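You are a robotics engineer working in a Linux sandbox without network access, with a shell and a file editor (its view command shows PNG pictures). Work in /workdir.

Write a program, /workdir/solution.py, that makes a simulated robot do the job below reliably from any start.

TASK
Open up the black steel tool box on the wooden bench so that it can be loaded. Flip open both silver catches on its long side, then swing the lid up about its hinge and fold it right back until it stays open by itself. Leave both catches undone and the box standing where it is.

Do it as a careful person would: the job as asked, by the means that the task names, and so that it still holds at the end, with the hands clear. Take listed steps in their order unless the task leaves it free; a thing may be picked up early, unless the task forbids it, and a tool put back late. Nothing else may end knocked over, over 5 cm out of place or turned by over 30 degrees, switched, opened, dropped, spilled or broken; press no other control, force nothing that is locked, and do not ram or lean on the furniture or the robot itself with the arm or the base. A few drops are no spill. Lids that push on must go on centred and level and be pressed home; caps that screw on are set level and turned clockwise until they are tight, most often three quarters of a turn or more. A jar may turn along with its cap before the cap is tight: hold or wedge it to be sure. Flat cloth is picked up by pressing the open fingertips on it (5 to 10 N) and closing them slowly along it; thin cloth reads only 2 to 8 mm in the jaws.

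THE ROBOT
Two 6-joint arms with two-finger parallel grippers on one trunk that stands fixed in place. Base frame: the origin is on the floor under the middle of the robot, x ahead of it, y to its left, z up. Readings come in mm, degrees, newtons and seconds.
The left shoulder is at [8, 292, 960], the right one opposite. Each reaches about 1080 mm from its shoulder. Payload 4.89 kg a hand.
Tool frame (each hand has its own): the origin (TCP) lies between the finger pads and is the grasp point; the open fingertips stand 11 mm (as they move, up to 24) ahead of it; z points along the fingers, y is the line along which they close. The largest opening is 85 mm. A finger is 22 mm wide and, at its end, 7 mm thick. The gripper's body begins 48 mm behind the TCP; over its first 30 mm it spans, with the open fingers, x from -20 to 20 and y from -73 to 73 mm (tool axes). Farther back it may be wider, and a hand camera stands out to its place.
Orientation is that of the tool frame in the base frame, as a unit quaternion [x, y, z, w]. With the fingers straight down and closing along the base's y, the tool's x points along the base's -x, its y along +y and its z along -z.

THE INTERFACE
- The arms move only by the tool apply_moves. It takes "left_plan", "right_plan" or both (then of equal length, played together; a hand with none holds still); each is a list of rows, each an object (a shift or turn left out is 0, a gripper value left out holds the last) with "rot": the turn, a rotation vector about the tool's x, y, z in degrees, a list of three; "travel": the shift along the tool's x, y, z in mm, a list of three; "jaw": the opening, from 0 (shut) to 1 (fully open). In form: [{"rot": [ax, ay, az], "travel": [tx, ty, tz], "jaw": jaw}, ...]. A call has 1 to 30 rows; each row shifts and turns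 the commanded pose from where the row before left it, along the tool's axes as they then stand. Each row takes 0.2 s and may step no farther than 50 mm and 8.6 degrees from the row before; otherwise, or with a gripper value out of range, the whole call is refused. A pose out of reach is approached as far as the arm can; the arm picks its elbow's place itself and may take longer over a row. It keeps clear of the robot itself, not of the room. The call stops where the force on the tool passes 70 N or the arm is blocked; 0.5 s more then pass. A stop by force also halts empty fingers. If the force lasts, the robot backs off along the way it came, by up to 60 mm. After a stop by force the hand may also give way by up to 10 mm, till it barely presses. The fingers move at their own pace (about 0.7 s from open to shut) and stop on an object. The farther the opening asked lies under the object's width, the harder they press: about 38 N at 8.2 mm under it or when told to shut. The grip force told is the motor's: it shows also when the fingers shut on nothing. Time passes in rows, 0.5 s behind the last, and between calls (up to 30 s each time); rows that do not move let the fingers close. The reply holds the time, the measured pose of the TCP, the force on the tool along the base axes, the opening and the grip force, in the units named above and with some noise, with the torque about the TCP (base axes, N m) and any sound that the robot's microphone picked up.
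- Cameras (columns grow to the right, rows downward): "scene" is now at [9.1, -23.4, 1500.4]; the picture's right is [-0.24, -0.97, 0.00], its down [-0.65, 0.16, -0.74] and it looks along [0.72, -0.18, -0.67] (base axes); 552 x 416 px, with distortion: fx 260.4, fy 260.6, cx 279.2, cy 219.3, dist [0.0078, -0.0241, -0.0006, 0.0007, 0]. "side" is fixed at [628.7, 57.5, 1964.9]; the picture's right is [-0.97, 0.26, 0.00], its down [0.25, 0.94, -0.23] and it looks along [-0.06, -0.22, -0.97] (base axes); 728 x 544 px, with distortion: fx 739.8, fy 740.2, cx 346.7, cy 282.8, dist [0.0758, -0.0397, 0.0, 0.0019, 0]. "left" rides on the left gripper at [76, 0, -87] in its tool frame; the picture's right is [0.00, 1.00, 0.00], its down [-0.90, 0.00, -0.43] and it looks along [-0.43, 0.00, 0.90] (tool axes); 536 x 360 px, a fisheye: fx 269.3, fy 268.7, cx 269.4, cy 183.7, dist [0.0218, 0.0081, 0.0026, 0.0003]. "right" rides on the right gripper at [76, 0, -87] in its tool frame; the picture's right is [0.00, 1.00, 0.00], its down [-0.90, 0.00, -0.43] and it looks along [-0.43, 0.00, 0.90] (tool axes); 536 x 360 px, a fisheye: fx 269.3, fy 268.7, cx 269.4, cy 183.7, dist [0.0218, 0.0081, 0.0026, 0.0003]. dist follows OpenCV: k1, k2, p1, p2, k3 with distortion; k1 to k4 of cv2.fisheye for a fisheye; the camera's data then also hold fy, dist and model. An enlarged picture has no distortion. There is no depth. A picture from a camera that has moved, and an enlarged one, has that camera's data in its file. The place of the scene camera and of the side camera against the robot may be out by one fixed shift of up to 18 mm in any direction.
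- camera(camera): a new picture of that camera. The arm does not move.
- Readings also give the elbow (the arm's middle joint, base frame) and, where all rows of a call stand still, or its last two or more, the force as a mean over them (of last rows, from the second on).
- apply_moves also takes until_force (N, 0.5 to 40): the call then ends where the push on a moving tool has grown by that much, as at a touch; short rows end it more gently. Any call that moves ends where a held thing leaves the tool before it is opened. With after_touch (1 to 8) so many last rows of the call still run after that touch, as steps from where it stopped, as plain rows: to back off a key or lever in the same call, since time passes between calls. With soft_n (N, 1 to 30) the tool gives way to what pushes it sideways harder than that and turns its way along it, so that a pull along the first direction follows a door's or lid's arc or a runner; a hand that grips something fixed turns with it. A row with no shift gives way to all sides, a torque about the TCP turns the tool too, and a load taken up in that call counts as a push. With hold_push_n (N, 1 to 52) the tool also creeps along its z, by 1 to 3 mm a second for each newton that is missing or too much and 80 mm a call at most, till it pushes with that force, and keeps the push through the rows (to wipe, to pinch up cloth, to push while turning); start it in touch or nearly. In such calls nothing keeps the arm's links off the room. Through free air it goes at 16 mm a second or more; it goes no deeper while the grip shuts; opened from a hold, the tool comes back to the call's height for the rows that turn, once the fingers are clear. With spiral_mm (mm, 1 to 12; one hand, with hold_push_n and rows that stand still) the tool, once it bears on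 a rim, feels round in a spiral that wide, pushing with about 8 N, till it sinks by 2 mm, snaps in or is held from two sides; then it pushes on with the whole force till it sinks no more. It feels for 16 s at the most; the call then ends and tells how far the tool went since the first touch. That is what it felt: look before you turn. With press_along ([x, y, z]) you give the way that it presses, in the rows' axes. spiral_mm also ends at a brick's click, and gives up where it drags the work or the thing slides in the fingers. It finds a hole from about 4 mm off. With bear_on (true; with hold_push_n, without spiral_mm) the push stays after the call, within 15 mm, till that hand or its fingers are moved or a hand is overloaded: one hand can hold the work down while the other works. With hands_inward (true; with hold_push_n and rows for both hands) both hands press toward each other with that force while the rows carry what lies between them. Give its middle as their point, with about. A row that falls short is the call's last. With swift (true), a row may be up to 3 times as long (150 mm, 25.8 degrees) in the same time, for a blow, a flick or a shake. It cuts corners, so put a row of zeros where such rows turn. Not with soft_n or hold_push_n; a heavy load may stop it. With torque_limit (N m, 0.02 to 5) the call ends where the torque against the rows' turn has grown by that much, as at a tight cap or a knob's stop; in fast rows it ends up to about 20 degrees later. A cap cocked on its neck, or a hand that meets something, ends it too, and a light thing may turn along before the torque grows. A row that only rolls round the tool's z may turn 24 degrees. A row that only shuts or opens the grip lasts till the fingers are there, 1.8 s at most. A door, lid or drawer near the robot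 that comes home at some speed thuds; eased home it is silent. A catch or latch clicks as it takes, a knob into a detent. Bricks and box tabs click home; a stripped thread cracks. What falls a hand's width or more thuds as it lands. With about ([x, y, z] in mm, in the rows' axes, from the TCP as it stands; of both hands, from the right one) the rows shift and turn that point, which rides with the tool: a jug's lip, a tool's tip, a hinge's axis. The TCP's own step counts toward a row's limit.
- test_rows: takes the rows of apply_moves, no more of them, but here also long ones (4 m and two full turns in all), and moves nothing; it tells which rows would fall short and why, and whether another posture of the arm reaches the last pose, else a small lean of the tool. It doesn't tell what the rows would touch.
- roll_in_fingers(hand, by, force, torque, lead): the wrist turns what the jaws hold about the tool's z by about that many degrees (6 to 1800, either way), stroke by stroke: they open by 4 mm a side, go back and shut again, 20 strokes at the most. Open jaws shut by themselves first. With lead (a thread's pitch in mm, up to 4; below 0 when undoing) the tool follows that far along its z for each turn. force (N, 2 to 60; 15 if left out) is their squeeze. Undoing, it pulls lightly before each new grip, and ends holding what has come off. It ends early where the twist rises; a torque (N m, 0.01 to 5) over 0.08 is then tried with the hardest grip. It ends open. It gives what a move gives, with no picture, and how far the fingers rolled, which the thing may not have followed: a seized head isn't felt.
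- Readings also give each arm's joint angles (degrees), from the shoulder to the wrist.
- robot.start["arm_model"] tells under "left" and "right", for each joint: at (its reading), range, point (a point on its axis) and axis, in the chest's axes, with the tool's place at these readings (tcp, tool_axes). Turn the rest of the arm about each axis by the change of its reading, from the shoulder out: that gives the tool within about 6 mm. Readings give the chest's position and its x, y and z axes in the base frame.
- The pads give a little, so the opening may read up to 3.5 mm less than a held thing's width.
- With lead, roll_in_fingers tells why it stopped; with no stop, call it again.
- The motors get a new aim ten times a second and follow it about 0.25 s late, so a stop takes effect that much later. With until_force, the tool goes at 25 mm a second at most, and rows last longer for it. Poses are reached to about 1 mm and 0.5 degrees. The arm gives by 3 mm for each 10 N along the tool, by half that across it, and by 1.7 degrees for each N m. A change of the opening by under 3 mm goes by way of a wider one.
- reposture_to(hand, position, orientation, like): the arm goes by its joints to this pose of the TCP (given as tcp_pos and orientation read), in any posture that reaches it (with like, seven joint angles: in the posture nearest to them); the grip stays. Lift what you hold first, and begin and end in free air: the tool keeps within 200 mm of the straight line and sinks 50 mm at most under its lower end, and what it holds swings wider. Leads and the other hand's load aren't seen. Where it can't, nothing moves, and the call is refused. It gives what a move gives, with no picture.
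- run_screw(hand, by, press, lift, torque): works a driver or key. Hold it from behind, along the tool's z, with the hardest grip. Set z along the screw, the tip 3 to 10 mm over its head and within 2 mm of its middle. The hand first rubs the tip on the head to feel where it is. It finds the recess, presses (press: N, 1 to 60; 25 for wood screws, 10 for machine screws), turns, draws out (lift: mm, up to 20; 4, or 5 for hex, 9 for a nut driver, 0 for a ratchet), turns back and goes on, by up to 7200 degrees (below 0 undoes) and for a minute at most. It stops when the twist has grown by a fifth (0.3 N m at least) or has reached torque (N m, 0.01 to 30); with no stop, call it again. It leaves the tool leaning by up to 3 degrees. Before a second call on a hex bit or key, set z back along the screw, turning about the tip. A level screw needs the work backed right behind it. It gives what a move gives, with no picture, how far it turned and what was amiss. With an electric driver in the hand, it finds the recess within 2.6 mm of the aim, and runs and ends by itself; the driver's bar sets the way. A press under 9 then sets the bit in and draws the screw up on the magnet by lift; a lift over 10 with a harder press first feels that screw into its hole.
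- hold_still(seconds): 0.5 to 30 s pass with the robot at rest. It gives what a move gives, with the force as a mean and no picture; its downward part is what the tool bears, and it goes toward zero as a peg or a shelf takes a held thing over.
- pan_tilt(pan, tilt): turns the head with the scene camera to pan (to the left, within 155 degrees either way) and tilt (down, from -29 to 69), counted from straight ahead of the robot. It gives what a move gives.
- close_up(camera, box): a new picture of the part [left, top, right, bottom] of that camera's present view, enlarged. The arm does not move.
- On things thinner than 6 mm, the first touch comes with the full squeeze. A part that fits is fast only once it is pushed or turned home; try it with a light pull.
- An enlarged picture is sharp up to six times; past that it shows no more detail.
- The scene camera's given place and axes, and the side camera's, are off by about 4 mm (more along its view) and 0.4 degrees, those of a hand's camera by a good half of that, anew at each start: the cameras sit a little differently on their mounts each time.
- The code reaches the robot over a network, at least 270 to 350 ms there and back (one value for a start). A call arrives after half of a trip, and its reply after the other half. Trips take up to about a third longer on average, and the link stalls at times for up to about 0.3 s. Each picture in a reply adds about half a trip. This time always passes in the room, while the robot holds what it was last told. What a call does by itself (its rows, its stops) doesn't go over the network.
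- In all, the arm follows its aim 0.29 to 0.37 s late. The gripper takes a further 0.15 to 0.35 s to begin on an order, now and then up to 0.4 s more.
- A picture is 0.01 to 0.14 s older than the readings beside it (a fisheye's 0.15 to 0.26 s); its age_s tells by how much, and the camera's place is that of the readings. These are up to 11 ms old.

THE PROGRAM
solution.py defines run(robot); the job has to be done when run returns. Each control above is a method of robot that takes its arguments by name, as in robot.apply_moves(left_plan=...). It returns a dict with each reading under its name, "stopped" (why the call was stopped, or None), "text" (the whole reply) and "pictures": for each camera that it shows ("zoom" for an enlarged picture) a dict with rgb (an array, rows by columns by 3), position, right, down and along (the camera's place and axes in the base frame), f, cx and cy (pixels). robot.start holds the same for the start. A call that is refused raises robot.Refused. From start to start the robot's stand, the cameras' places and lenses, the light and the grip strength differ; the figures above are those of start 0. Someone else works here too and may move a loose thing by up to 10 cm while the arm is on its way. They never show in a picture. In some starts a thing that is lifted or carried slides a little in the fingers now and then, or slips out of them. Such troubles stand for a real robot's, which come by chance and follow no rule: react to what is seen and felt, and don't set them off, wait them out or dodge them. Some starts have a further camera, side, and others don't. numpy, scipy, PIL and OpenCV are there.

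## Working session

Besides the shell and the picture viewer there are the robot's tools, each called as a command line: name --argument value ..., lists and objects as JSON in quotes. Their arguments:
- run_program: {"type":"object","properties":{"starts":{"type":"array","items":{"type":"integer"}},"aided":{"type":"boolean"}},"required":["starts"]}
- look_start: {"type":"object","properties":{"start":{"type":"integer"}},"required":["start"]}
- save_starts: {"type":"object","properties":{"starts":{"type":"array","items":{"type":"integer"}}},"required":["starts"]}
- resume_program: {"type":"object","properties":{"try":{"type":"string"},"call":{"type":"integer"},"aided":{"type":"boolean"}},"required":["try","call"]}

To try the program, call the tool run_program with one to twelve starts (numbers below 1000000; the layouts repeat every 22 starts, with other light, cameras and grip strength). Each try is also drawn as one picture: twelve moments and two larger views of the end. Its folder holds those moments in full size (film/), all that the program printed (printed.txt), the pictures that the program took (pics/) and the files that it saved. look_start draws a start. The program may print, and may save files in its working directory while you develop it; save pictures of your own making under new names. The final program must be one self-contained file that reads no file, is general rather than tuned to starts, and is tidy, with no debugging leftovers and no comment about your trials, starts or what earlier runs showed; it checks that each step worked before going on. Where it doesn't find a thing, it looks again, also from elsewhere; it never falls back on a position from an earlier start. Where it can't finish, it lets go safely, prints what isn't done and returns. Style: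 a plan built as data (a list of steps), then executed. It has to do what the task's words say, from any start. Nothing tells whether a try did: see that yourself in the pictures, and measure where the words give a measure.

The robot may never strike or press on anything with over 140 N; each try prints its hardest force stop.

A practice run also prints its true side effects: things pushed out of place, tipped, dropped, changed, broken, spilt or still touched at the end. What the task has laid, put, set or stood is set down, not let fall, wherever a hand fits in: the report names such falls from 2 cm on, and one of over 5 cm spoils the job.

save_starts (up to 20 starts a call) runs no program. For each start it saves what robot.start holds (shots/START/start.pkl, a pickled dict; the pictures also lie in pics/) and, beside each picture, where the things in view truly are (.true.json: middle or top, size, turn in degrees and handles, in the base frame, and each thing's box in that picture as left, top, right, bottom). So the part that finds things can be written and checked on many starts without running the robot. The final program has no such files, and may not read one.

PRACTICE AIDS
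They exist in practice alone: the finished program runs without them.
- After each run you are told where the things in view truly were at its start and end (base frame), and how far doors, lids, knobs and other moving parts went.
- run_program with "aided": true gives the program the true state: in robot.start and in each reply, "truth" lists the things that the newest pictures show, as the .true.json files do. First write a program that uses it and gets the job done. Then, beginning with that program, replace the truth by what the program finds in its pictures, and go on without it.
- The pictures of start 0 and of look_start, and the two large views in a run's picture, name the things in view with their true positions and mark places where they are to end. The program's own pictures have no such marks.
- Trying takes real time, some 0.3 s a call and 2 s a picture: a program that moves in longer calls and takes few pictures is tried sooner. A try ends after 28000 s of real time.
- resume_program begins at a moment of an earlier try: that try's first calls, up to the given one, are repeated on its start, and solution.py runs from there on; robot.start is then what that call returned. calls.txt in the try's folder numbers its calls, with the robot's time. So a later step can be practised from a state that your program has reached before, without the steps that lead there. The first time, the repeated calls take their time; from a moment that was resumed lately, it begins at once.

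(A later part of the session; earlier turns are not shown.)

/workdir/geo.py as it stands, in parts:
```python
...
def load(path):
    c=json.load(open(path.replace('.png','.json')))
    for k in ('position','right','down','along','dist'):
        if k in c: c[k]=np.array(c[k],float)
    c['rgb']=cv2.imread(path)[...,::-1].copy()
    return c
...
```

View /workdir/v/a.png

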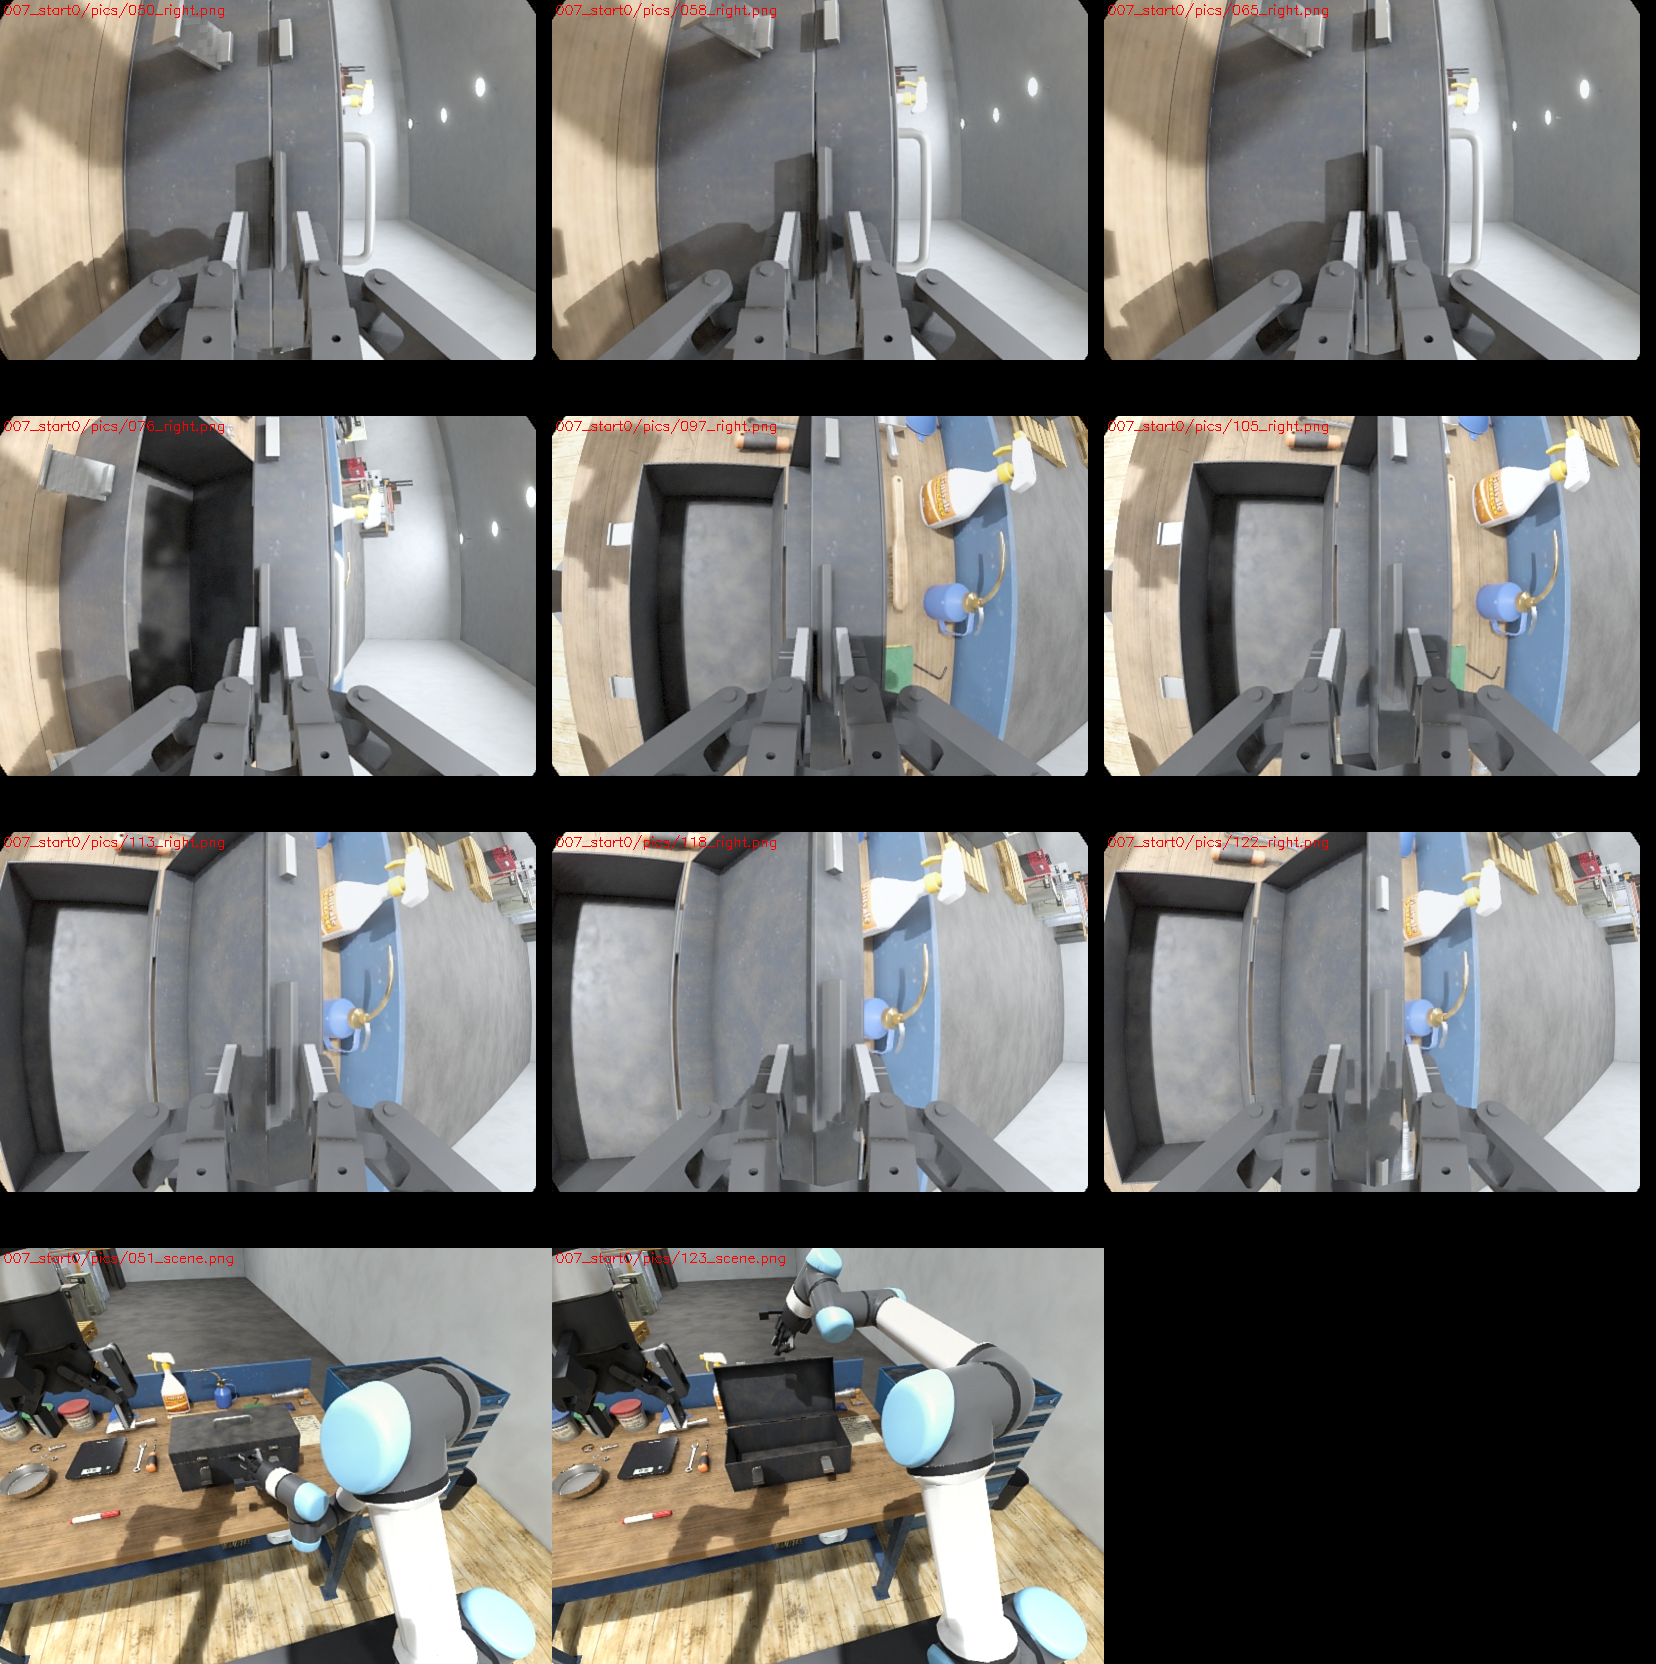

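```bash
cd /workdir; cat > aided.py <<'E'
import numpy as np, pickle
from scipy.spatial.transform import Rotation as Rot

HINGE=np.array([202.,0,0]); CATCH_Y=110.
def pitch(a): return Rot.from_euler('y',a,degrees=True)
def tilted(t): return pitch(180-t)
def tip_reach(g): return np.sqrt(57.1**2-(g/2-4.9)**2)-32.9

class Arm:
    def __init__(s,robot,name):
        s.robot,s.name=robot,name; s.r=robot.start; s.pos,s.rot=s.measured(); s.gap=85
    def measured(s): return np.array(s.r[s.name+'_tcp_pos'],float),Rot.from_quat(s.r[s.name+'_orientation'])
    def rows(s,way,step):
        pos,rot=s.pos,s.rot; rows=[]
        for p,R,g in way:
            turn=(rot.inv()*R).as_rotvec(degrees=True)
            n=int(np.ceil(max(np.linalg.norm(p-pos)/step,np.linalg.norm(turn)/7,1e-6)))
            for i in range(n):
                rows.append({'travel':rot.inv().apply((p-pos)/n).tolist(),'rot':(turn/n).tolist(),'jaw':g/85})
                rot=rot*Rot.from_rotvec(turn/n,degrees=True)
            pos=p
        return rows
    def move(s,way,step=30,settle=2,tag='',**kw):
        rows=s.rows(way,step)+[{}]*0+[{'travel':[0,0,0]}]*settle
        for i in range(0,len(rows),30):
            s.r=s.robot.apply_moves(**{s.name+'_plan':rows[i:i+30]},**kw)
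            if s.r['stopped']: break
        r=s.r; h=s.name
        extra=[l for l in r['text'].split('\n') if not l.startswith(('left','right','chest','head','clock'))]
        print(tag,'t',r['clock'],'err',np.round(s.measured()[0]-way[-1][0],1),'F',r[h+'_contact_force'],'gap',r[h+'_finger_gap'],'q',np.round(r[h+'_joint angles']).astype(int),[e[:70] for e in extra])
        s.pos,s.rot=s.measured() if r['stopped'] else way[-1][:2]
        return not r['stopped']
    def grip(s,g):
        s.r=s.robot.apply_moves(**{s.name+'_plan':[{'jaw':g/85}]}); return s.r[s.name+'_finger_gap']

def run(robot):
    log=[]
    def look(cam,tag,**kw):
        r=robot.camera(camera=cam); T={t['name']:t for t in r['truth']}
        log.append(dict(tag=tag,pic=r['pictures'][cam],truth=T,reading={k:v for k,v in arm.r.items() if k not in('pictures','truth')},hand=arm.name))
        pickle.dump(log,open('log.pkl','wb'))
        print('   ',tag,{k[:5]:(v.get('now'),v.get('pivot')) for k,v in T.items() if 'tool box ' in k})
        return T
    def origin(T):
        return np.array(T['tool box lid']['pivot'])-HINGE
    O=origin({t['name']:t for t in robot.start['truth']})
    s=1 if O[1]>0 else -1
    if abs(O[1])<20: s=1 if robot.start['head pan, tilt'][0]>0 else -1
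    arm=Arm(robot,'left' if s>0 else 'right'); idle=Arm(robot,'right' if s>0 else 'left')
    idle.move([(np.array([370,-s*380,1320.]),tilted(0),85)],step=45,settle=0,tag='aside')
    survey=lambda:[(O+[-146,0,272],tilted(40),0)]
    arm.move(survey(),tag='survey'); O=origin(look(arm.name,'survey'))
    for k in (-s,s):
        piv=np.array([-4,k*CATCH_Y,-31.]); cap=np.array([-10.,0,48])
        def at(a):
            R=tilted(10+0.5*a); return (O+piv+pitch(-a).apply(cap)-R.apply([0,0,10]),R)
        hover=lambda:[(at(0)[0]+[-75,0,10],at(0)[1],52)]
        arm.move(hover(),tag='hover'); O=origin(look(arm.name,f'hover{k}'))
        arm.move(hover()); 
        arm.move([(*at(0),52)],step=5,until_force=5,tag='at'); look(arm.name,f'at{k}')
        print('gap',arm.grip(28.5))
        arm.move([(*at(a),28.5) for a in range(6,79,6)],step=6,settle=0,tag='swing')
        arm.move([(*at(a),28.5) for a in range(80,99,2)],step=2,until_force=5,tag='end')
        arm.grip(52)
        arm.move([(arm.pos+[-35,0,30],arm.rot,52)]+hover(),step=20,tag='back'); O=origin(look(arm.name,f'opened{k}'))
    PSI=np.radians(25)
    def lip(th,phi,G,d,upper=False,off=0):
        P=tilted(phi-th); z=P.apply([0,0,1]); y=P.apply([-1,0,0])
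        R=P*Rot.from_euler('z',-s*90,degrees=True)*Rot.from_rotvec([0,PSI,0])
        lead=tip_reach(G)*np.cos(PSI)+11*np.sin(PSI)
        W=lambda u,w: O+HINGE+pitch(th).apply([-u,s*15,w])
        if upper: p=W(214,8.5)+d*z-G/2*y
        elif phi<90: p=W(214,5.5)+d*z+G/2*y
        else: p=W(214-d,5.5)+G/2*y
        return p-lead*z+off*y,R,G
    p,R,G=lip(0,76,22,0,off=-10); X=np.array([1.,0,0]); Z=np.array([0,0,1.])
    arm.move([(p+[-70,0,30],R,G)],tag='lip hover'); O=origin(look(arm.name,'liphover'))
    p,R,G=lip(0,76,22,0,off=-10)
    arm.move([(p-20*X,R,G)],tag='near'); look(arm.name,'lipnear')
    arm.move([(p,R,G)],step=5,until_force=4,settle=1,tag='near')
    z=tilted(76).apply([0,0,1]); y=tilted(76).apply([-1,0,0]); lead=tip_reach(G)*np.cos(PSI)+11*np.sin(PSI)
    g=arm.r[arm.name+'_finger_gap']
    arm.move([(p+14*X,R,G)],step=1,until_force=2.5,settle=0,tag='touch x'); print('  dx',(arm.pos+lead*z+(g/2+7)*y-O)[0])
    q=arm.pos-3*X
    arm.move([(q,R,G)],tag='back')
    arm.move([(q-18*Z,R,G)],step=1,until_force=2.5,settle=0,tag='touch z'); print('  dz',(arm.pos+lead*z+(g/2)*y-O)[2]-8.5)
    arm.move([(arm.pos+5*Z,R,G)],settle=0)
    arm.move([lip(0,76,9,7,off=-2)],settle=3,tag='cage')
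    print('  base',robot.hold_still(seconds=1)[arm.name+'_contact_force'])
    A=lambda a:lip(a,np.interp(a,[0,25,50,83],[76,90,90,100]),9,np.interp(a,[50,65],[7,9.5]))
    arm.move([A(a) for a in range(2,17,2)],step=10,until_force=7,settle=0,tag='lift')
    print('  load',robot.hold_still(seconds=1)[arm.name+'_contact_force']); look(arm.name,'lifted')
    way2=[lip(a,phi,G,8.5,True) for a,phi,G in [(85,101,15),(85.5,102,21),(86,103,28),(86.5,104,28)]]+[lip(a,np.interp(a,[87,106],[104,140]),28,8.5,True) for a in range(87,107)]
    if len(log)>0:
        t=robot.test_rows(**{arm.name+'_plan':arm.rows([way2[0],way2[-1],(way2[-1][0]+[150,0,0],*way2[-1][1:])],1000)}); print(t)
    arm.move([A(a) for a in np.linspace(18,83,28)],step=12,settle=2,tag='swing')
    arm.move(way2,step=8,tag='lean')
    arm.move([(arm.pos-60*tilted(34).apply([0,0,1]),arm.rot,28)],step=15,tag='off'); look(arm.name,'off')
    arm.move([(O+[-50,0,300],arm.rot,0)]+survey(),tag='survey'); look(arm.name,'final')
    look('scene','scenefinal')
E
cp aided.py solution.py
```

```text
(no output)
```

run_program --starts '[0,1]' --aided true

```text
start 0: the program ran to its end; ended at 100 s after 47 calls; force stops 0; side effects: none; picture: runs/008_start0/film.png
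truly, at the start (base frame, mm): left tool box catch middle [640.0, 60.0, 973.0], turned to 0.2 degrees (shut 0.0, open 100.0); right tool box catch middle [640.0, -160.0, 973.0], turned to 0.2 degrees (shut 0.0, open 100.0); tool box lid middle [748.0, -50.0, 1009.0], turned to -0.0 degrees (shut 0.0, open 105.0)
truly, at the end (base frame, mm): left tool box catch middle [616.0, 60.0, 932.0], turned to 98.0 degrees (shut 0.0, open 100.0); right tool box catch middle [617.0, -160.0, 931.0], turned to 100.0 degrees (shut 0.0, open 100.0); tool box lid middle [913.0, -50.0, 1064.0], turned to 105.0 degrees (shut 0.0, open 105.0); tool box middle [747.0, -50.0, 911.0], turned -90.0 degrees
truly, parts that move: left tool box catch turns from 0 (shut) to 100 (open) degrees: 0.2 at the start, 0.1 to 98 on the way, 98 at the end; right tool box catch turns from 0 (shut) to 100 (open) degrees: 0.2 at the start, 0.1 to 100 on the way, 100 at the end; tool box lid turns from 0 (shut) to 105 (open) degrees: -0 at the start, -0 to 105 on the way, 105 at the end; parts scale tare button slides from 0 (shut) to 2 (open) mm: -0 at the start, -0 to -0 on the way, -0 at the end; degreaser spray trigger turns from 0 (shut) to 20 (open) degrees: -0 at the start, -0 to -0 on the way, -0 at the end
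.0]), 'tool ': (15.9, [852.0, -50.0, 973.0])}
{'stopped': None, 'text': 'right hand would fall short: row 12 (row 12: joint 3 at its end (1 is at the shoulder); short by 72.0 mm and 0.0 degrees; no clear posture reaches the last pose from here)', 'right hand would fall short': 'row 12 (row 12: joint 3 at its end (1 is at the shoulder); short by 72.0 mm and 0.0 degrees; no clear posture reaches the last pose from here)', 'truth': [{'name': 'left tool box catch', 'centre': [616.0, 60.0, 932.0], 'handles': [[599.0, 60.0, 924.0]], 'moves': 'turns', 'axis': [0.0, -1.0, 0.0], 'pivot': [646.0, 60.0, 942.0], 'now': 97.8, 'shut_open': [0.0, 100.0]}, {'name': 'right tool box catch', 'centre': [617.0, -160.0, 931.0], 'handles': [[600.0, -160.0, 923.0]], 'moves': 'turns', 'axis': [0.0, -1.0, 0.0], 'pivot': [646.0, -160.0, 942.0], 'now': 99.9, 'shut_open': [0.0, 100.0]}, {'name': 'tool box lid', 'centre': [762.0, -50.0, 1036.0], 'handles': [[651.0, -50.0, 1038.0]], 'moves': 'turns', 'axis': [0.0, 1.0, 0.0], 'pivot': [852.0, -50.0, 973.0], 'now': 15.9, 'shut_open': [0.0, 105.0]}, {'name': 'tool box', 'centre': [747.0, -50.0, 911.0], 'size': [400.0, 206.0, 123.0], 'yaw': -90.0, 'tilt': 0, 'foot_top_z': [850.0, 973.0]}, {'name': 'cross screwdriver', 'centre': [870.0, 260.0, 865.0], 'size': [204.0, 34.0, 31.0], 'yaw': 2.0, 'tilt': 0, 'foot_top_z': [850.0, 881.0], 'handles': [[814.0, 258.0, 865.0]]}, {'name': 'spare feed rail', 'centre': [1000.0, 80.0, 861.0], 'size': [220.0, 32.0, 22.0], 'yaw': -90.0, 'tilt': 0, 'foot_top_z': [850.0, 872.0]}, {'name': 'test report card', 'centre': [900.0, -365.0, 850.0], 'size': [148.0, 210.0, 0.0], 'yaw': -90.0, 'tilt': 0, 'foot_top_z': [850.0, 850.0]}], 'pictures': {}}
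swing t 84.2 err [-0.3 -0.1  0.1] F [0.9, -0.2, 0.6] gap 9.6 q [ 10  38   0  40  99  68 100] []
lean t 90.3 err [-0.2  0.   0.8] F [0.3, 0.1, 0.3] gap 28.2 q [  9  40   0  46 124  71  98] []
off t 92.6 err [0.  0.  0.4] F [0.5, -0.5, 1.3] gap 28.2 q [ 10  35   0  48 120  71  98] []
    off {'left ': (98.0, [646.0, 60.0, 942.0]), 'right': (100.0, [646.0, -160.0, 942.0]), 'tool ': (105.0, [852.0, -50.0, 973.0])}
survey t 98.9 err [ 0.6  0.1 -0.4] F [-0.1, -0.1, 0.1] gap 0.1 q [ 36  -3   0  95 126 112  29] []
    final {'left ': (98.0, [646.0, 60.0, 942.0]), 'right': (100.0, [646.0, -160.0, 942.0]), 'tool ': (105.0, [852.0, -50.0, 973.0])}
    scenefinal {'left ': (98.0, [646.0, 60.0, 942.0]), 'right': (100.0, [646.0, -160.0, 942.0]), 'tool ': (105.0, [852.0, -50.0, 973.0])}

start 1: the program ran to its end; ended at 102 s after 47 calls; force stops 0; side effects: none; picture: runs/008_start1/film.png
truly, at the start (base frame, mm): left tool box catch middle [590.0, 160.0, 973.0], turned to 0.2 degrees (shut 0.0, open 100.0); right tool box catch middle [590.0, -60.0, 973.0], turned to 0.2 degrees (shut 0.0, open 100.0); tool box lid middle [698.0, 50.0, 1009.0], turned to -0.0 degrees (shut 0.0, open 105.0)
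truly, at the end (base frame, mm): left tool box catch middle [565.0, 160.0, 937.0], turned to 88.5 degrees (shut 0.0, open 100.0); right tool box catch middle [567.0, -60.0, 931.0], turned to 100.0 degrees (shut 0.0, open 100.0); tool box lid middle [864.0, 50.0, 1064.0], turned to 105.0 degrees (shut 0.0, open 105.0); tool box middle [697.0, 50.0, 911.0], turned -90.0 degrees
truly, parts that move: left tool box catch turns from 0 (shut) to 100 (open) degrees: 0.2 at the start, 0 to 88.5 on the way, 88.5 at the end; right tool box catch turns from 0 (shut) to 100 (open) degrees: 0.2 at the start, 0.2 to 100 on the way, 100 at the end; tool box lid turns from 0 (shut) to 105 (open) degrees: -0 at the start, -0 to 105 on the way, 105 at the end; parts scale tare button slides from 0 (shut) to 2 (open) mm: -0 at the start, -0 to -0 on the way, -0 at the end; degreaser spray trigger turns from 0 (shut) to 20 (open) degrees: -0 at the start, -0 to -0 on the way, -0 at the end
0.0 q [ 19  19   0 128 218  82  97] []
  load [-0.7, -1.0, -2.7]
    lifted {'left ': (88.3, [596.0, 160.0, 942.0]), 'right': (100.0, [596.0, -60.0, 942.0]), 'tool ': (15.9, [802.0, 50.0, 973.0])}
{'stopped': None, 'text': 'left hand would fall short: row 12 (row 12: joint 3 at its end (1 is at the shoulder); short by 24.0 mm and 0.0 degrees; no clear posture reaches the last pose from here)', 'left hand would fall short': 'row 12 (row 12: joint 3 at its end (1 is at the shoulder); short by 24.0 mm and 0.0 degrees; no clear posture reaches the last pose from here)', 'truth': [{'name': 'left tool box catch', 'centre': [565.0, 160.0, 937.0], 'handles': [[547.0, 160.0, 932.0]], 'moves': 'turns', 'axis': [0.0, -1.0, 0.0], 'pivot': [596.0, 160.0, 942.0], 'now': 88.3, 'shut_open': [0.0, 100.0]}, {'name': 'right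 tool box catch', 'centre': [567.0, -60.0, 931.0], 'handles': [[550.0, -60.0, 923.0]], 'moves': 'turns', 'axis': [0.0, -1.0, 0.0], 'pivot': [596.0, -60.0, 942.0], 'now': 100.0, 'shut_open': [0.0, 100.0]}, {'name': 'tool box lid', 'centre': [712.0, 50.0, 1036.0], 'handles': [[601.0, 50.0, 1038.0]], 'moves': 'turns', 'axis': [0.0, 1.0, 0.0], 'pivot': [802.0, 50.0, 973.0], 'now': 15.9, 'shut_open': [0.0, 105.0]}, {'name': 'tool box', 'centre': [697.0, 50.0, 911.0], 'size': [400.0, 206.0, 123.0], 'yaw': -90.0, 'tilt': 0, 'foot_top_z': [850.0, 973.0]}, {'name': 'cross screwdriver', 'centre': [820.0, 360.0, 865.0], 'size': [204.0, 34.0, 31.0], 'yaw': 2.0, 'tilt': 0, 'foot_top_z': [850.0, 881.0], 'handles': [[764.0, 358.0, 865.0]]}, {'name': 'spare feed rail', 'centre': [950.0, 180.0, 861.0], 'size': [220.0, 32.0, 22.0], 'yaw': -90.0, 'tilt': 0, 'foot_top_z': [850.0, 872.0]}], 'pictures': {}}
swing t 85.5 err [ 1.9  0.1 -1.2] F [-0.1, -0.4, 0.1] gap 9.5 q [ 10  30   0  54 104  68 100] []
lean t 91.7 err [ 1.3  0.  -2.2] F [0.4, -0.4, -0.4] gap 28.1 q [ 10  33   0  60 130  70  99] []
off t 94.0 err [ 1.7 -0.5 -1.4] F [0.3, -0.4, -0.4] gap 28.1 q [ 10  28   0  60 125  71  99] []
    off {'left ': (88.5, [596.0, 160.0, 942.0]), 'right': (100.0, [596.0, -60.0, 942.0]), 'tool ': (105.0, [802.0, 50.0, 973.0])}
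survey t 100.4 err [2.2 1.6 0.8] F [-0.2, 0.1, -0.5] gap 0.3 q [ 39  -8   0  98 124 113  32] []
    final {'left ': (88.5, [596.0, 160.0, 942.0]), 'right': (100.0, [596.0, -60.0, 942.0]), 'tool ': (105.0, [802.0, 50.0, 973.0])}
    scenefinal {'left ': (88.5, [596.0, 160.0, 942.0]), 'right': (100.0, [596.0, -60.0, 942.0]), 'tool ': (105.0, [802.0, 50.0, 973.0])}
```

```bash
cd /workdir; cat runs/008_start1/printed.txt | cut -c1-190; ls runs/008_start1; cat > show.py <<'E'
import pickle,sys,cv2,numpy as np
L=pickle.load(open(sys.argv[1]+'/log.pkl','rb')); ims=[]
for e in L:
    im=cv2.resize(e['pic']['rgb'],(536,360))[...,::-1].copy(); cv2.putText(im,e['tag'],(5,20),0,0.7,(0,0,255),2); ims.append(im)
while len(ims)%3: ims.append(ims[0]*0)
cv2.imwrite('v/a.png',np.vstack([np.hstack(ims[i:i+3]) for i in range(0,len(ims),3)]))
E
python3 show.py runs/008_start1
```

```text
aside t 2.2 err [-0.6  0.3  1. ] F [-0.1, 0.8, 0.0] gap 85.4 q [-18 -21   0  79  58  90 -18] []
survey t 4.9 err [-1.4 -0.7  0. ] F [0.8, -0.7, 0.2] gap 0.0 q [ 40  -8   0  98 123 114  33] []
    survey {'left ': (0.2, [596.0, 160.0, 942.0]), 'right': (0.2, [596.0, -60.0, 942.0]), 'tool ': (-0.0, [802.0, 50.0, 973.0])}
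hover t 8.5 err [-0.1  0.3  0.4] F [0.4, 0.2, 0.9] gap 52.3 q [ 37  20   0  89 117  96  37] []
    hover-1 {'left ': (0.2, [596.0, 160.0, 942.0]), 'right': (0.2, [596.0, -60.0, 942.0]), 'tool ': (-0.0, [802.0, 50.0, 973.0])}
 t 10.7 err [-0.1  0.3  0.3] F [-1.1, -0.6, 1.1] gap 52.3 q [ 37  20   0  89 117  96  37] []
at t 15.2 err [-1.2 -0.3  0.5] F [0.7, -0.5, 0.4] gap 52.3 q [ 34  27   0  80 116  96  33] []
    at-1 {'left ': (0.2, [596.0, 160.0, 942.0]), 'right': (0.2, [596.0, -60.0, 942.0]), 'tool ': (-0.0, [802.0, 50.0, 973.0])}
gap 32.1
swing t 20.8 err [0.5 0.  0.9] F [3.9, 1.0, 2.4] gap 32.1 q [ 45  29   0 108 177 122  33] []
end t 23.4 err [-0.9 -0.1  8.1] F [1.3, -0.4, 0.7] gap 32.1 q [ 46  34   0 110 190 127  30] ['stopped in row 9 (left hand): the force on the tool changed by as much']
back t 28.2 err [-1.8  0.6 -1.1] F [0.2, 0.1, 0.4] gap 51.3 q [ 38  20   0  90 117  96  37] []
    opened-1 {'left ': (0.1, [596.0, 160.0, 942.0]), 'right': (100.0, [596.0, -60.0, 942.0]), 'tool ': (-0.0, [802.0, 50.0, 973.0])}
hover t 31.6 err [-1.7 -1.1 -0.2] F [-0.2, -0.7, -0.3] gap 51.3 q [ 17   0   0 113 123  93  16] []
    hover1 {'left ': (0.1, [596.0, 160.0, 942.0]), 'right': (100.0, [596.0, -60.0, 942.0]), 'tool ': (-0.0, [802.0, 50.0, 973.0])}
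 t 33.6 err [-1.7 -1.2 -0.2] F [0.1, -0.1, 0.2] gap 51.3 q [ 17   0   0 113 123  93  16] []
at t 38.2 err [-2.   0.   0.5] F [0.2, -0.5, -0.3] gap 51.3 q [ 14  10   0 104 124  92  14] []
    at1 {'left ': (0.1, [596.0, 160.0, 942.0]), 'right': (100.0, [596.0, -60.0, 942.0]), 'tool ': (-0.0, [802.0, 50.0, 973.0])}
gap 32.3
swing t 44.4 err [-0.9 -0.1  0.2] F [0.5, 0.1, 1.1] gap 32.3 q [ 22  14   0 136 198 106  14] []
end t 45.9 err [-3.2 -0.2 15.9] F [3.6, -0.9, -0.5] gap 32.3 q [ 22  16   0 136 202 107  14] ['stopped in row 4 (left hand): the force on the tool changed by as much']
back t 50.8 err [-2.1 -0.2  0.3] F [-0.3, 0.4, -0.1] gap 51.9 q [ 17   0   0 113 124  93  16] []
    opened1 {'left ': (88.2, [596.0, 160.0, 942.0]), 'right': (100.0, [596.0, -60.0, 942.0]), 'tool ': (-0.0, [802.0, 50.0, 973.0])}
lip hover t 55.4 err [-1.8  0.6  0.4] F [0.0, 0.0, -1.2] gap 21.5 q [ 26  25   0 140 243  90  96] []
    liphover {'left ': (88.2, [596.0, 160.0, 942.0]), 'right': (100.0, [596.0, -60.0, 942.0]), 'tool ': (-0.0, [802.0, 50.0, 973.0])}
near t 57.6 err [-1.   0.5  0.2] F [-0.9, 0.0, 0.9] gap 21.5 q [ 22  32   0 134 244  86  95] []
    lipnear {'left ': (88.2, [596.0, 160.0, 942.0]), 'right': (100.0, [596.0, -60.0, 942.0]), 'tool ': (-0.0, [802.0, 50.0, 973.0])}
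near t 60.0 err [-1.5  0.   1.1] F [-0.7, -0.4, 0.3] gap 21.5 q [ 21  33   0 131 242  85  95] []
touch x t 63.2 err [-5.8  0.2  1. ] F [-0.8, 0.3, 0.0] gap 21.5 q [ 20  34   0 130 242  85  95] ['stopped in row 12 (left hand): the force on the tool changed by as muc']
  dx 0.6986259275267912
back t 64.8 err [-0.3 -0.1  0.2] F [0.8, 0.0, -0.6] gap 21.5 q [ 20  33   0 130 240  85  95] []
touch z t 67.7 err [0.  0.  9.4] F [0.8, -0.2, 0.6] gap 22.0 q [ 20  34   0 130 242  85  95] ['stopped in row 11 (left hand): the force on the tool changed by as muc']
  dz 0.7716899470474345
 t 68.9 err [0.  0.2 0.3] F [0.0, -0.2, -0.3] gap 21.4 q [ 20  33   0 131 241  84  95] []
cage t 70.6 err [-0.9  0.7 -0.3] F [0.3, 0.1, 0.1] gap 9.7 q [ 20  33   0 131 240  84  95] []
  base [0.3, -0.1, 0.3]
lift t 75.9 err [ 0.4  0.4 -0.6] F [-1.0, -0.9, -2.1] gap 10.0 q [ 19  19   0 128 218  82  97] []
  load [-0.7, -1.0, -2.7]
    lifted {'left ': (88.3, [596.0, 160.0, 942.0]), 'right': (100.0, [596.0, -60.0, 942.0]), 'tool ': (15.9, [802.0, 50.0, 973.0])}
{'stopped': None, 'text': 'left hand would fall short: row 12 (row 12: joint 3 at its end (1 is at the shoulder); short by 24.0 mm and 0.0 degrees; no clear posture reaches the last pose fro
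swing t 85.5 err [ 1.9  0.1 -1.2] F [-0.1, -0.4, 0.1] gap 9.5 q [ 10  30   0  54 104  68 100] []
lean t 91.7 err [ 1.3  0.  -2.2] F [0.4, -0.4, -0.4] gap 28.1 q [ 10  33   0  60 130  70  99] []
off t 94.0 err [ 1.7 -0.5 -1.4] F [0.3, -0.4, -0.4] gap 28.1 q [ 10  28   0  60 125  71  99] []
    off {'left ': (88.5, [596.0, 160.0, 942.0]), 'right': (100.0, [596.0, -60.0, 942.0]), 'tool ': (105.0, [802.0, 50.0, 973.0])}
survey t 100.4 err [2.2 1.6 0.8] F [-0.2, 0.1, -0.5] gap 0.3 q [ 39  -8   0  98 124 113  32] []
    final {'left ': (88.5, [596.0, 160.0, 942.0]), 'right': (100.0, [596.0, -60.0, 942.0]), 'tool ': (105.0, [802.0, 50.0, 973.0])}
    scenefinal {'left ': (88.5, [596.0, 160.0, 942.0]), 'right': (100.0, [596.0, -60.0, 942.0]), 'tool ': (105.0, [802.0, 50.0, 973.0])}
calls.txt
film
film.png
log.pkl
pics
printed.txt
solution.py
```

View /workdir/v/a.png

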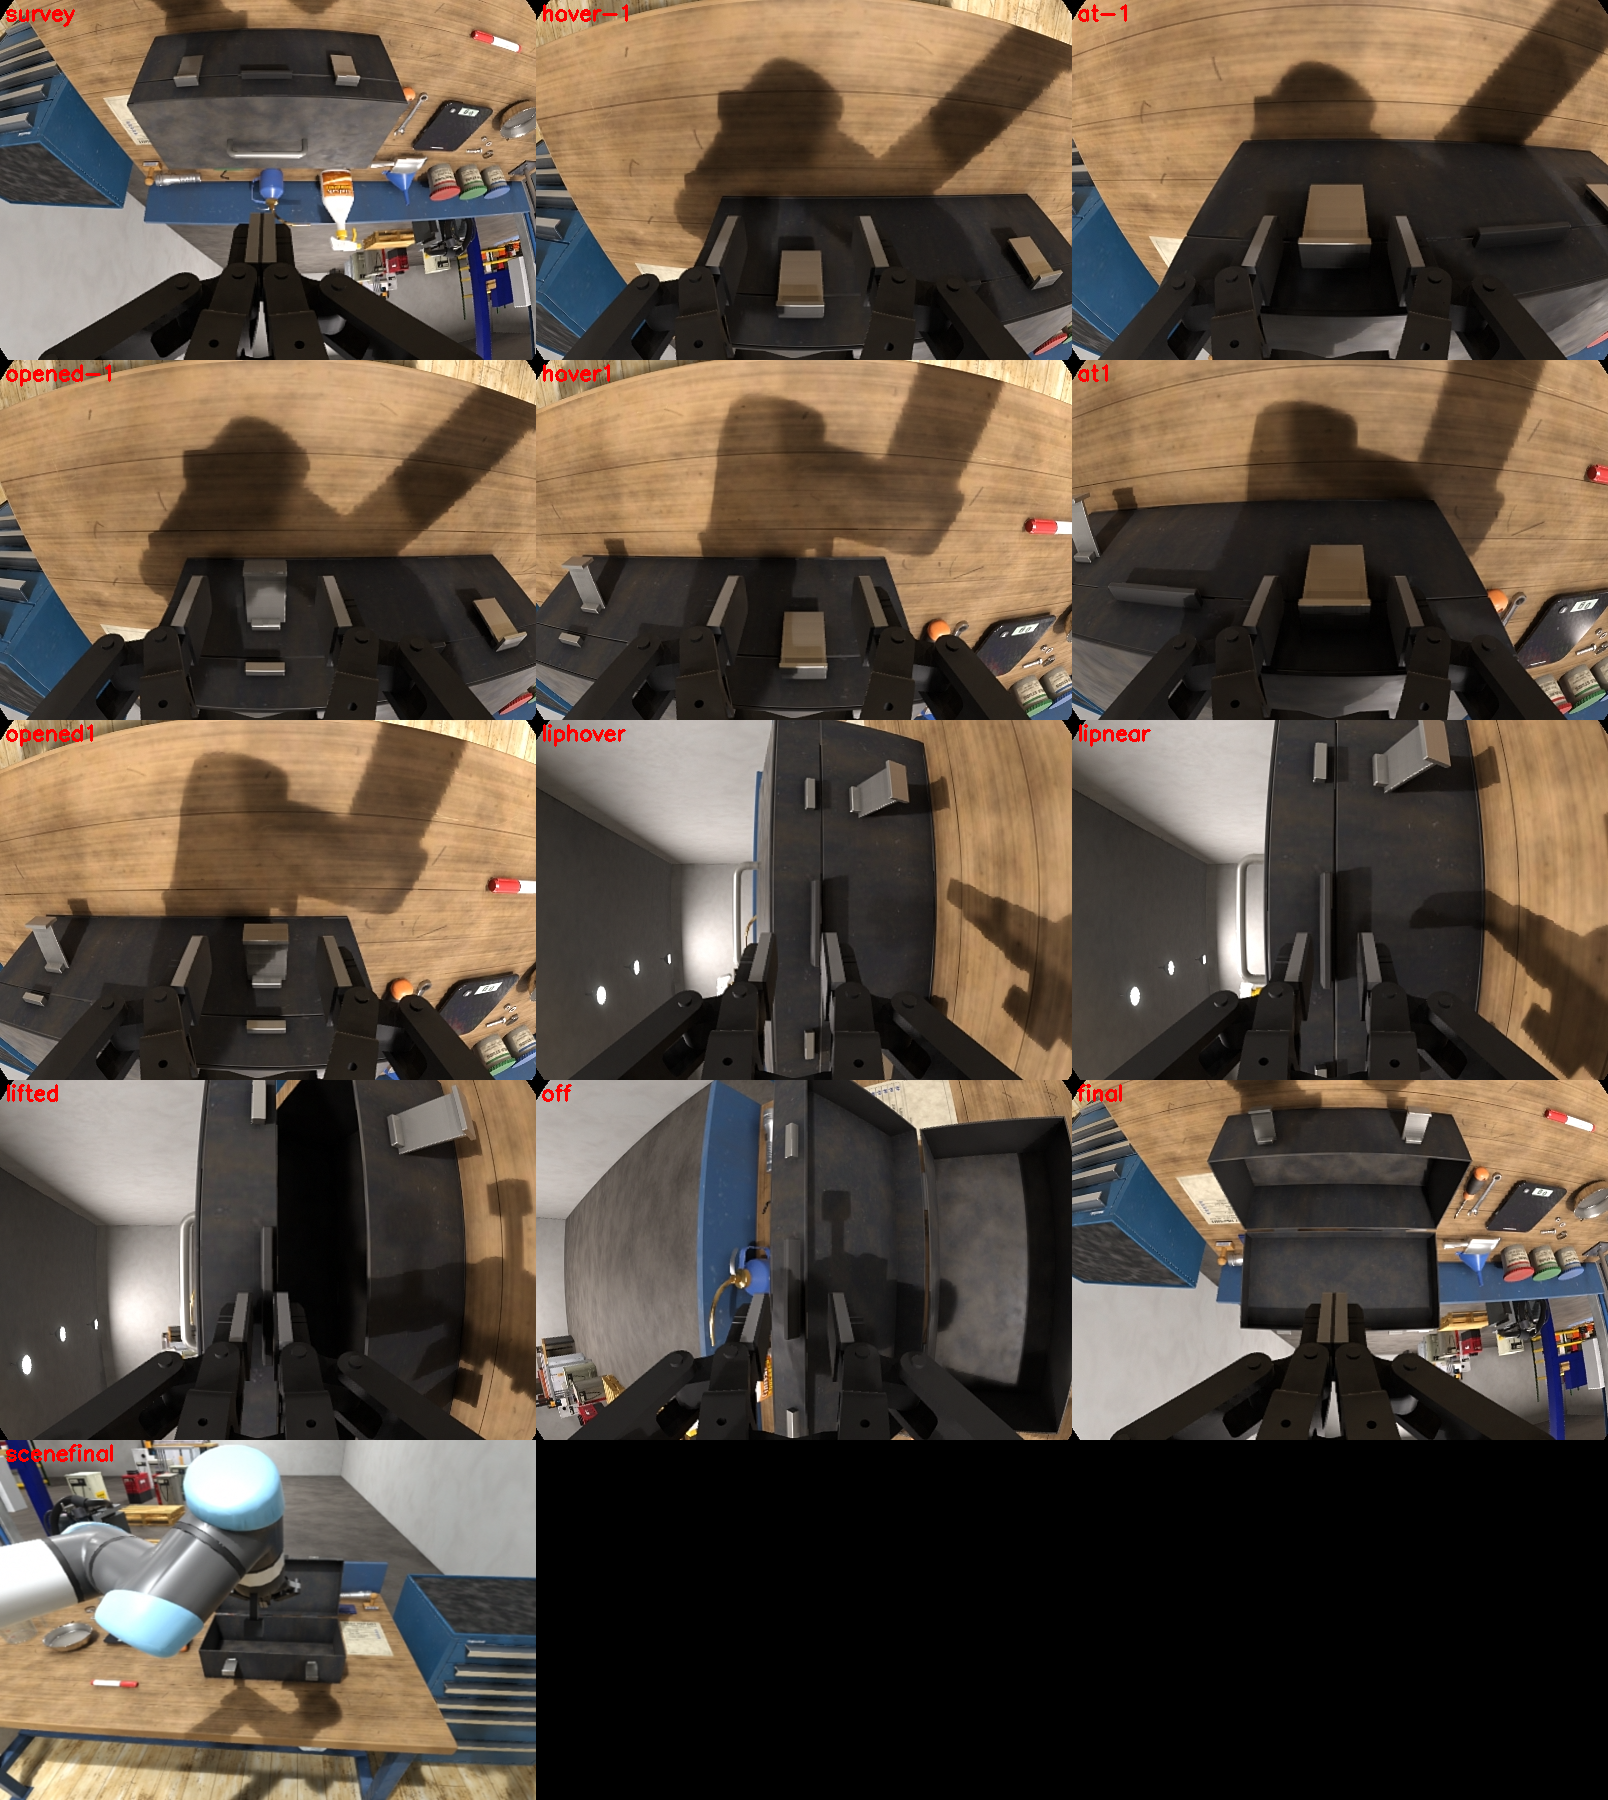

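```bash
cd /workdir; python3 - <<'E'
s=open('aided.py').read()
s=s.replace('''        pos,rot=s.pos,s.rot; rows=[]
''','''        pos,rot=s.pos,s.rot; rows=[]; s.trace=[]
''')
s=s.replace('''                rot=rot*Rot.from_rotvec(turn/n,degrees=True)
''','''                for f in np.linspace(0,1,11): s.trace.append((pos+(p-pos)*(i+f)/n,rot*Rot.from_rotvec(turn/n*f,degrees=True)))
                rot=rot*Rot.from_rotvec(turn/n,degrees=True)
''')
s=s.replace('''        s.pos,s.rot=s.measured() if r['stopped'] else way[-1][:2]
''','''        if not r['stopped']: s.pos,s.rot=way[-1][:2]
        elif 'measured one' in r['stopped']: s.pos,s.rot=s.measured()
        else: s.pos,s.rot=min(s.trace,key=lambda t:np.linalg.norm(t[0]-s.measured()[0]))
        print('      roterr',np.round((s.measured()[1]*s.rot.inv()).as_rotvec(degrees=True),2))
''')
s=s.replace("cap=np.array([-10.,0,48])","cap=np.array([-5.5,0,37])").replace("R.apply([0,0,10])","R.apply([-2.5,0,21.5])")
s=s.replace('''        arm.move([(*at(a),28.5) for a in range(6,79,6)],step=6,settle=0,tag='swing')
        arm.move([(*at(a),28.5) for a in range(80,99,2)],step=2,until_force=5,tag='end')
''','''        arm.move([(*at(a),28.5) for a in np.linspace(5,98,20)],step=6,until_force=14,tag='swing')
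''')
s=s.replace("(arm.pos+lead*z+(g/2+7)*y-O)","(arm.measured()[0]+lead*z+(g/2+7)*y-O)").replace("(arm.pos+lead*z+(g/2)*y-O)","(arm.measured()[0]+lead*z+(g/2)*y-O)")
i=s.index("    if len(log)>0:"); j=s.index("    arm.move([A(a) for a in np.linspace")
s=s[:i]+s[j:]
s=s.replace("        arm.move(hover()); \n","")
s=s.replace("    look('scene','scenefinal')\n","    print(robot.test_rows(**{arm.name+'_plan':[{'travel':[0,0,10]}]})['text'])\n")
open('aided.py','w').write(s)
E
cp aided.py solution.py
```

```text
(no output)
```

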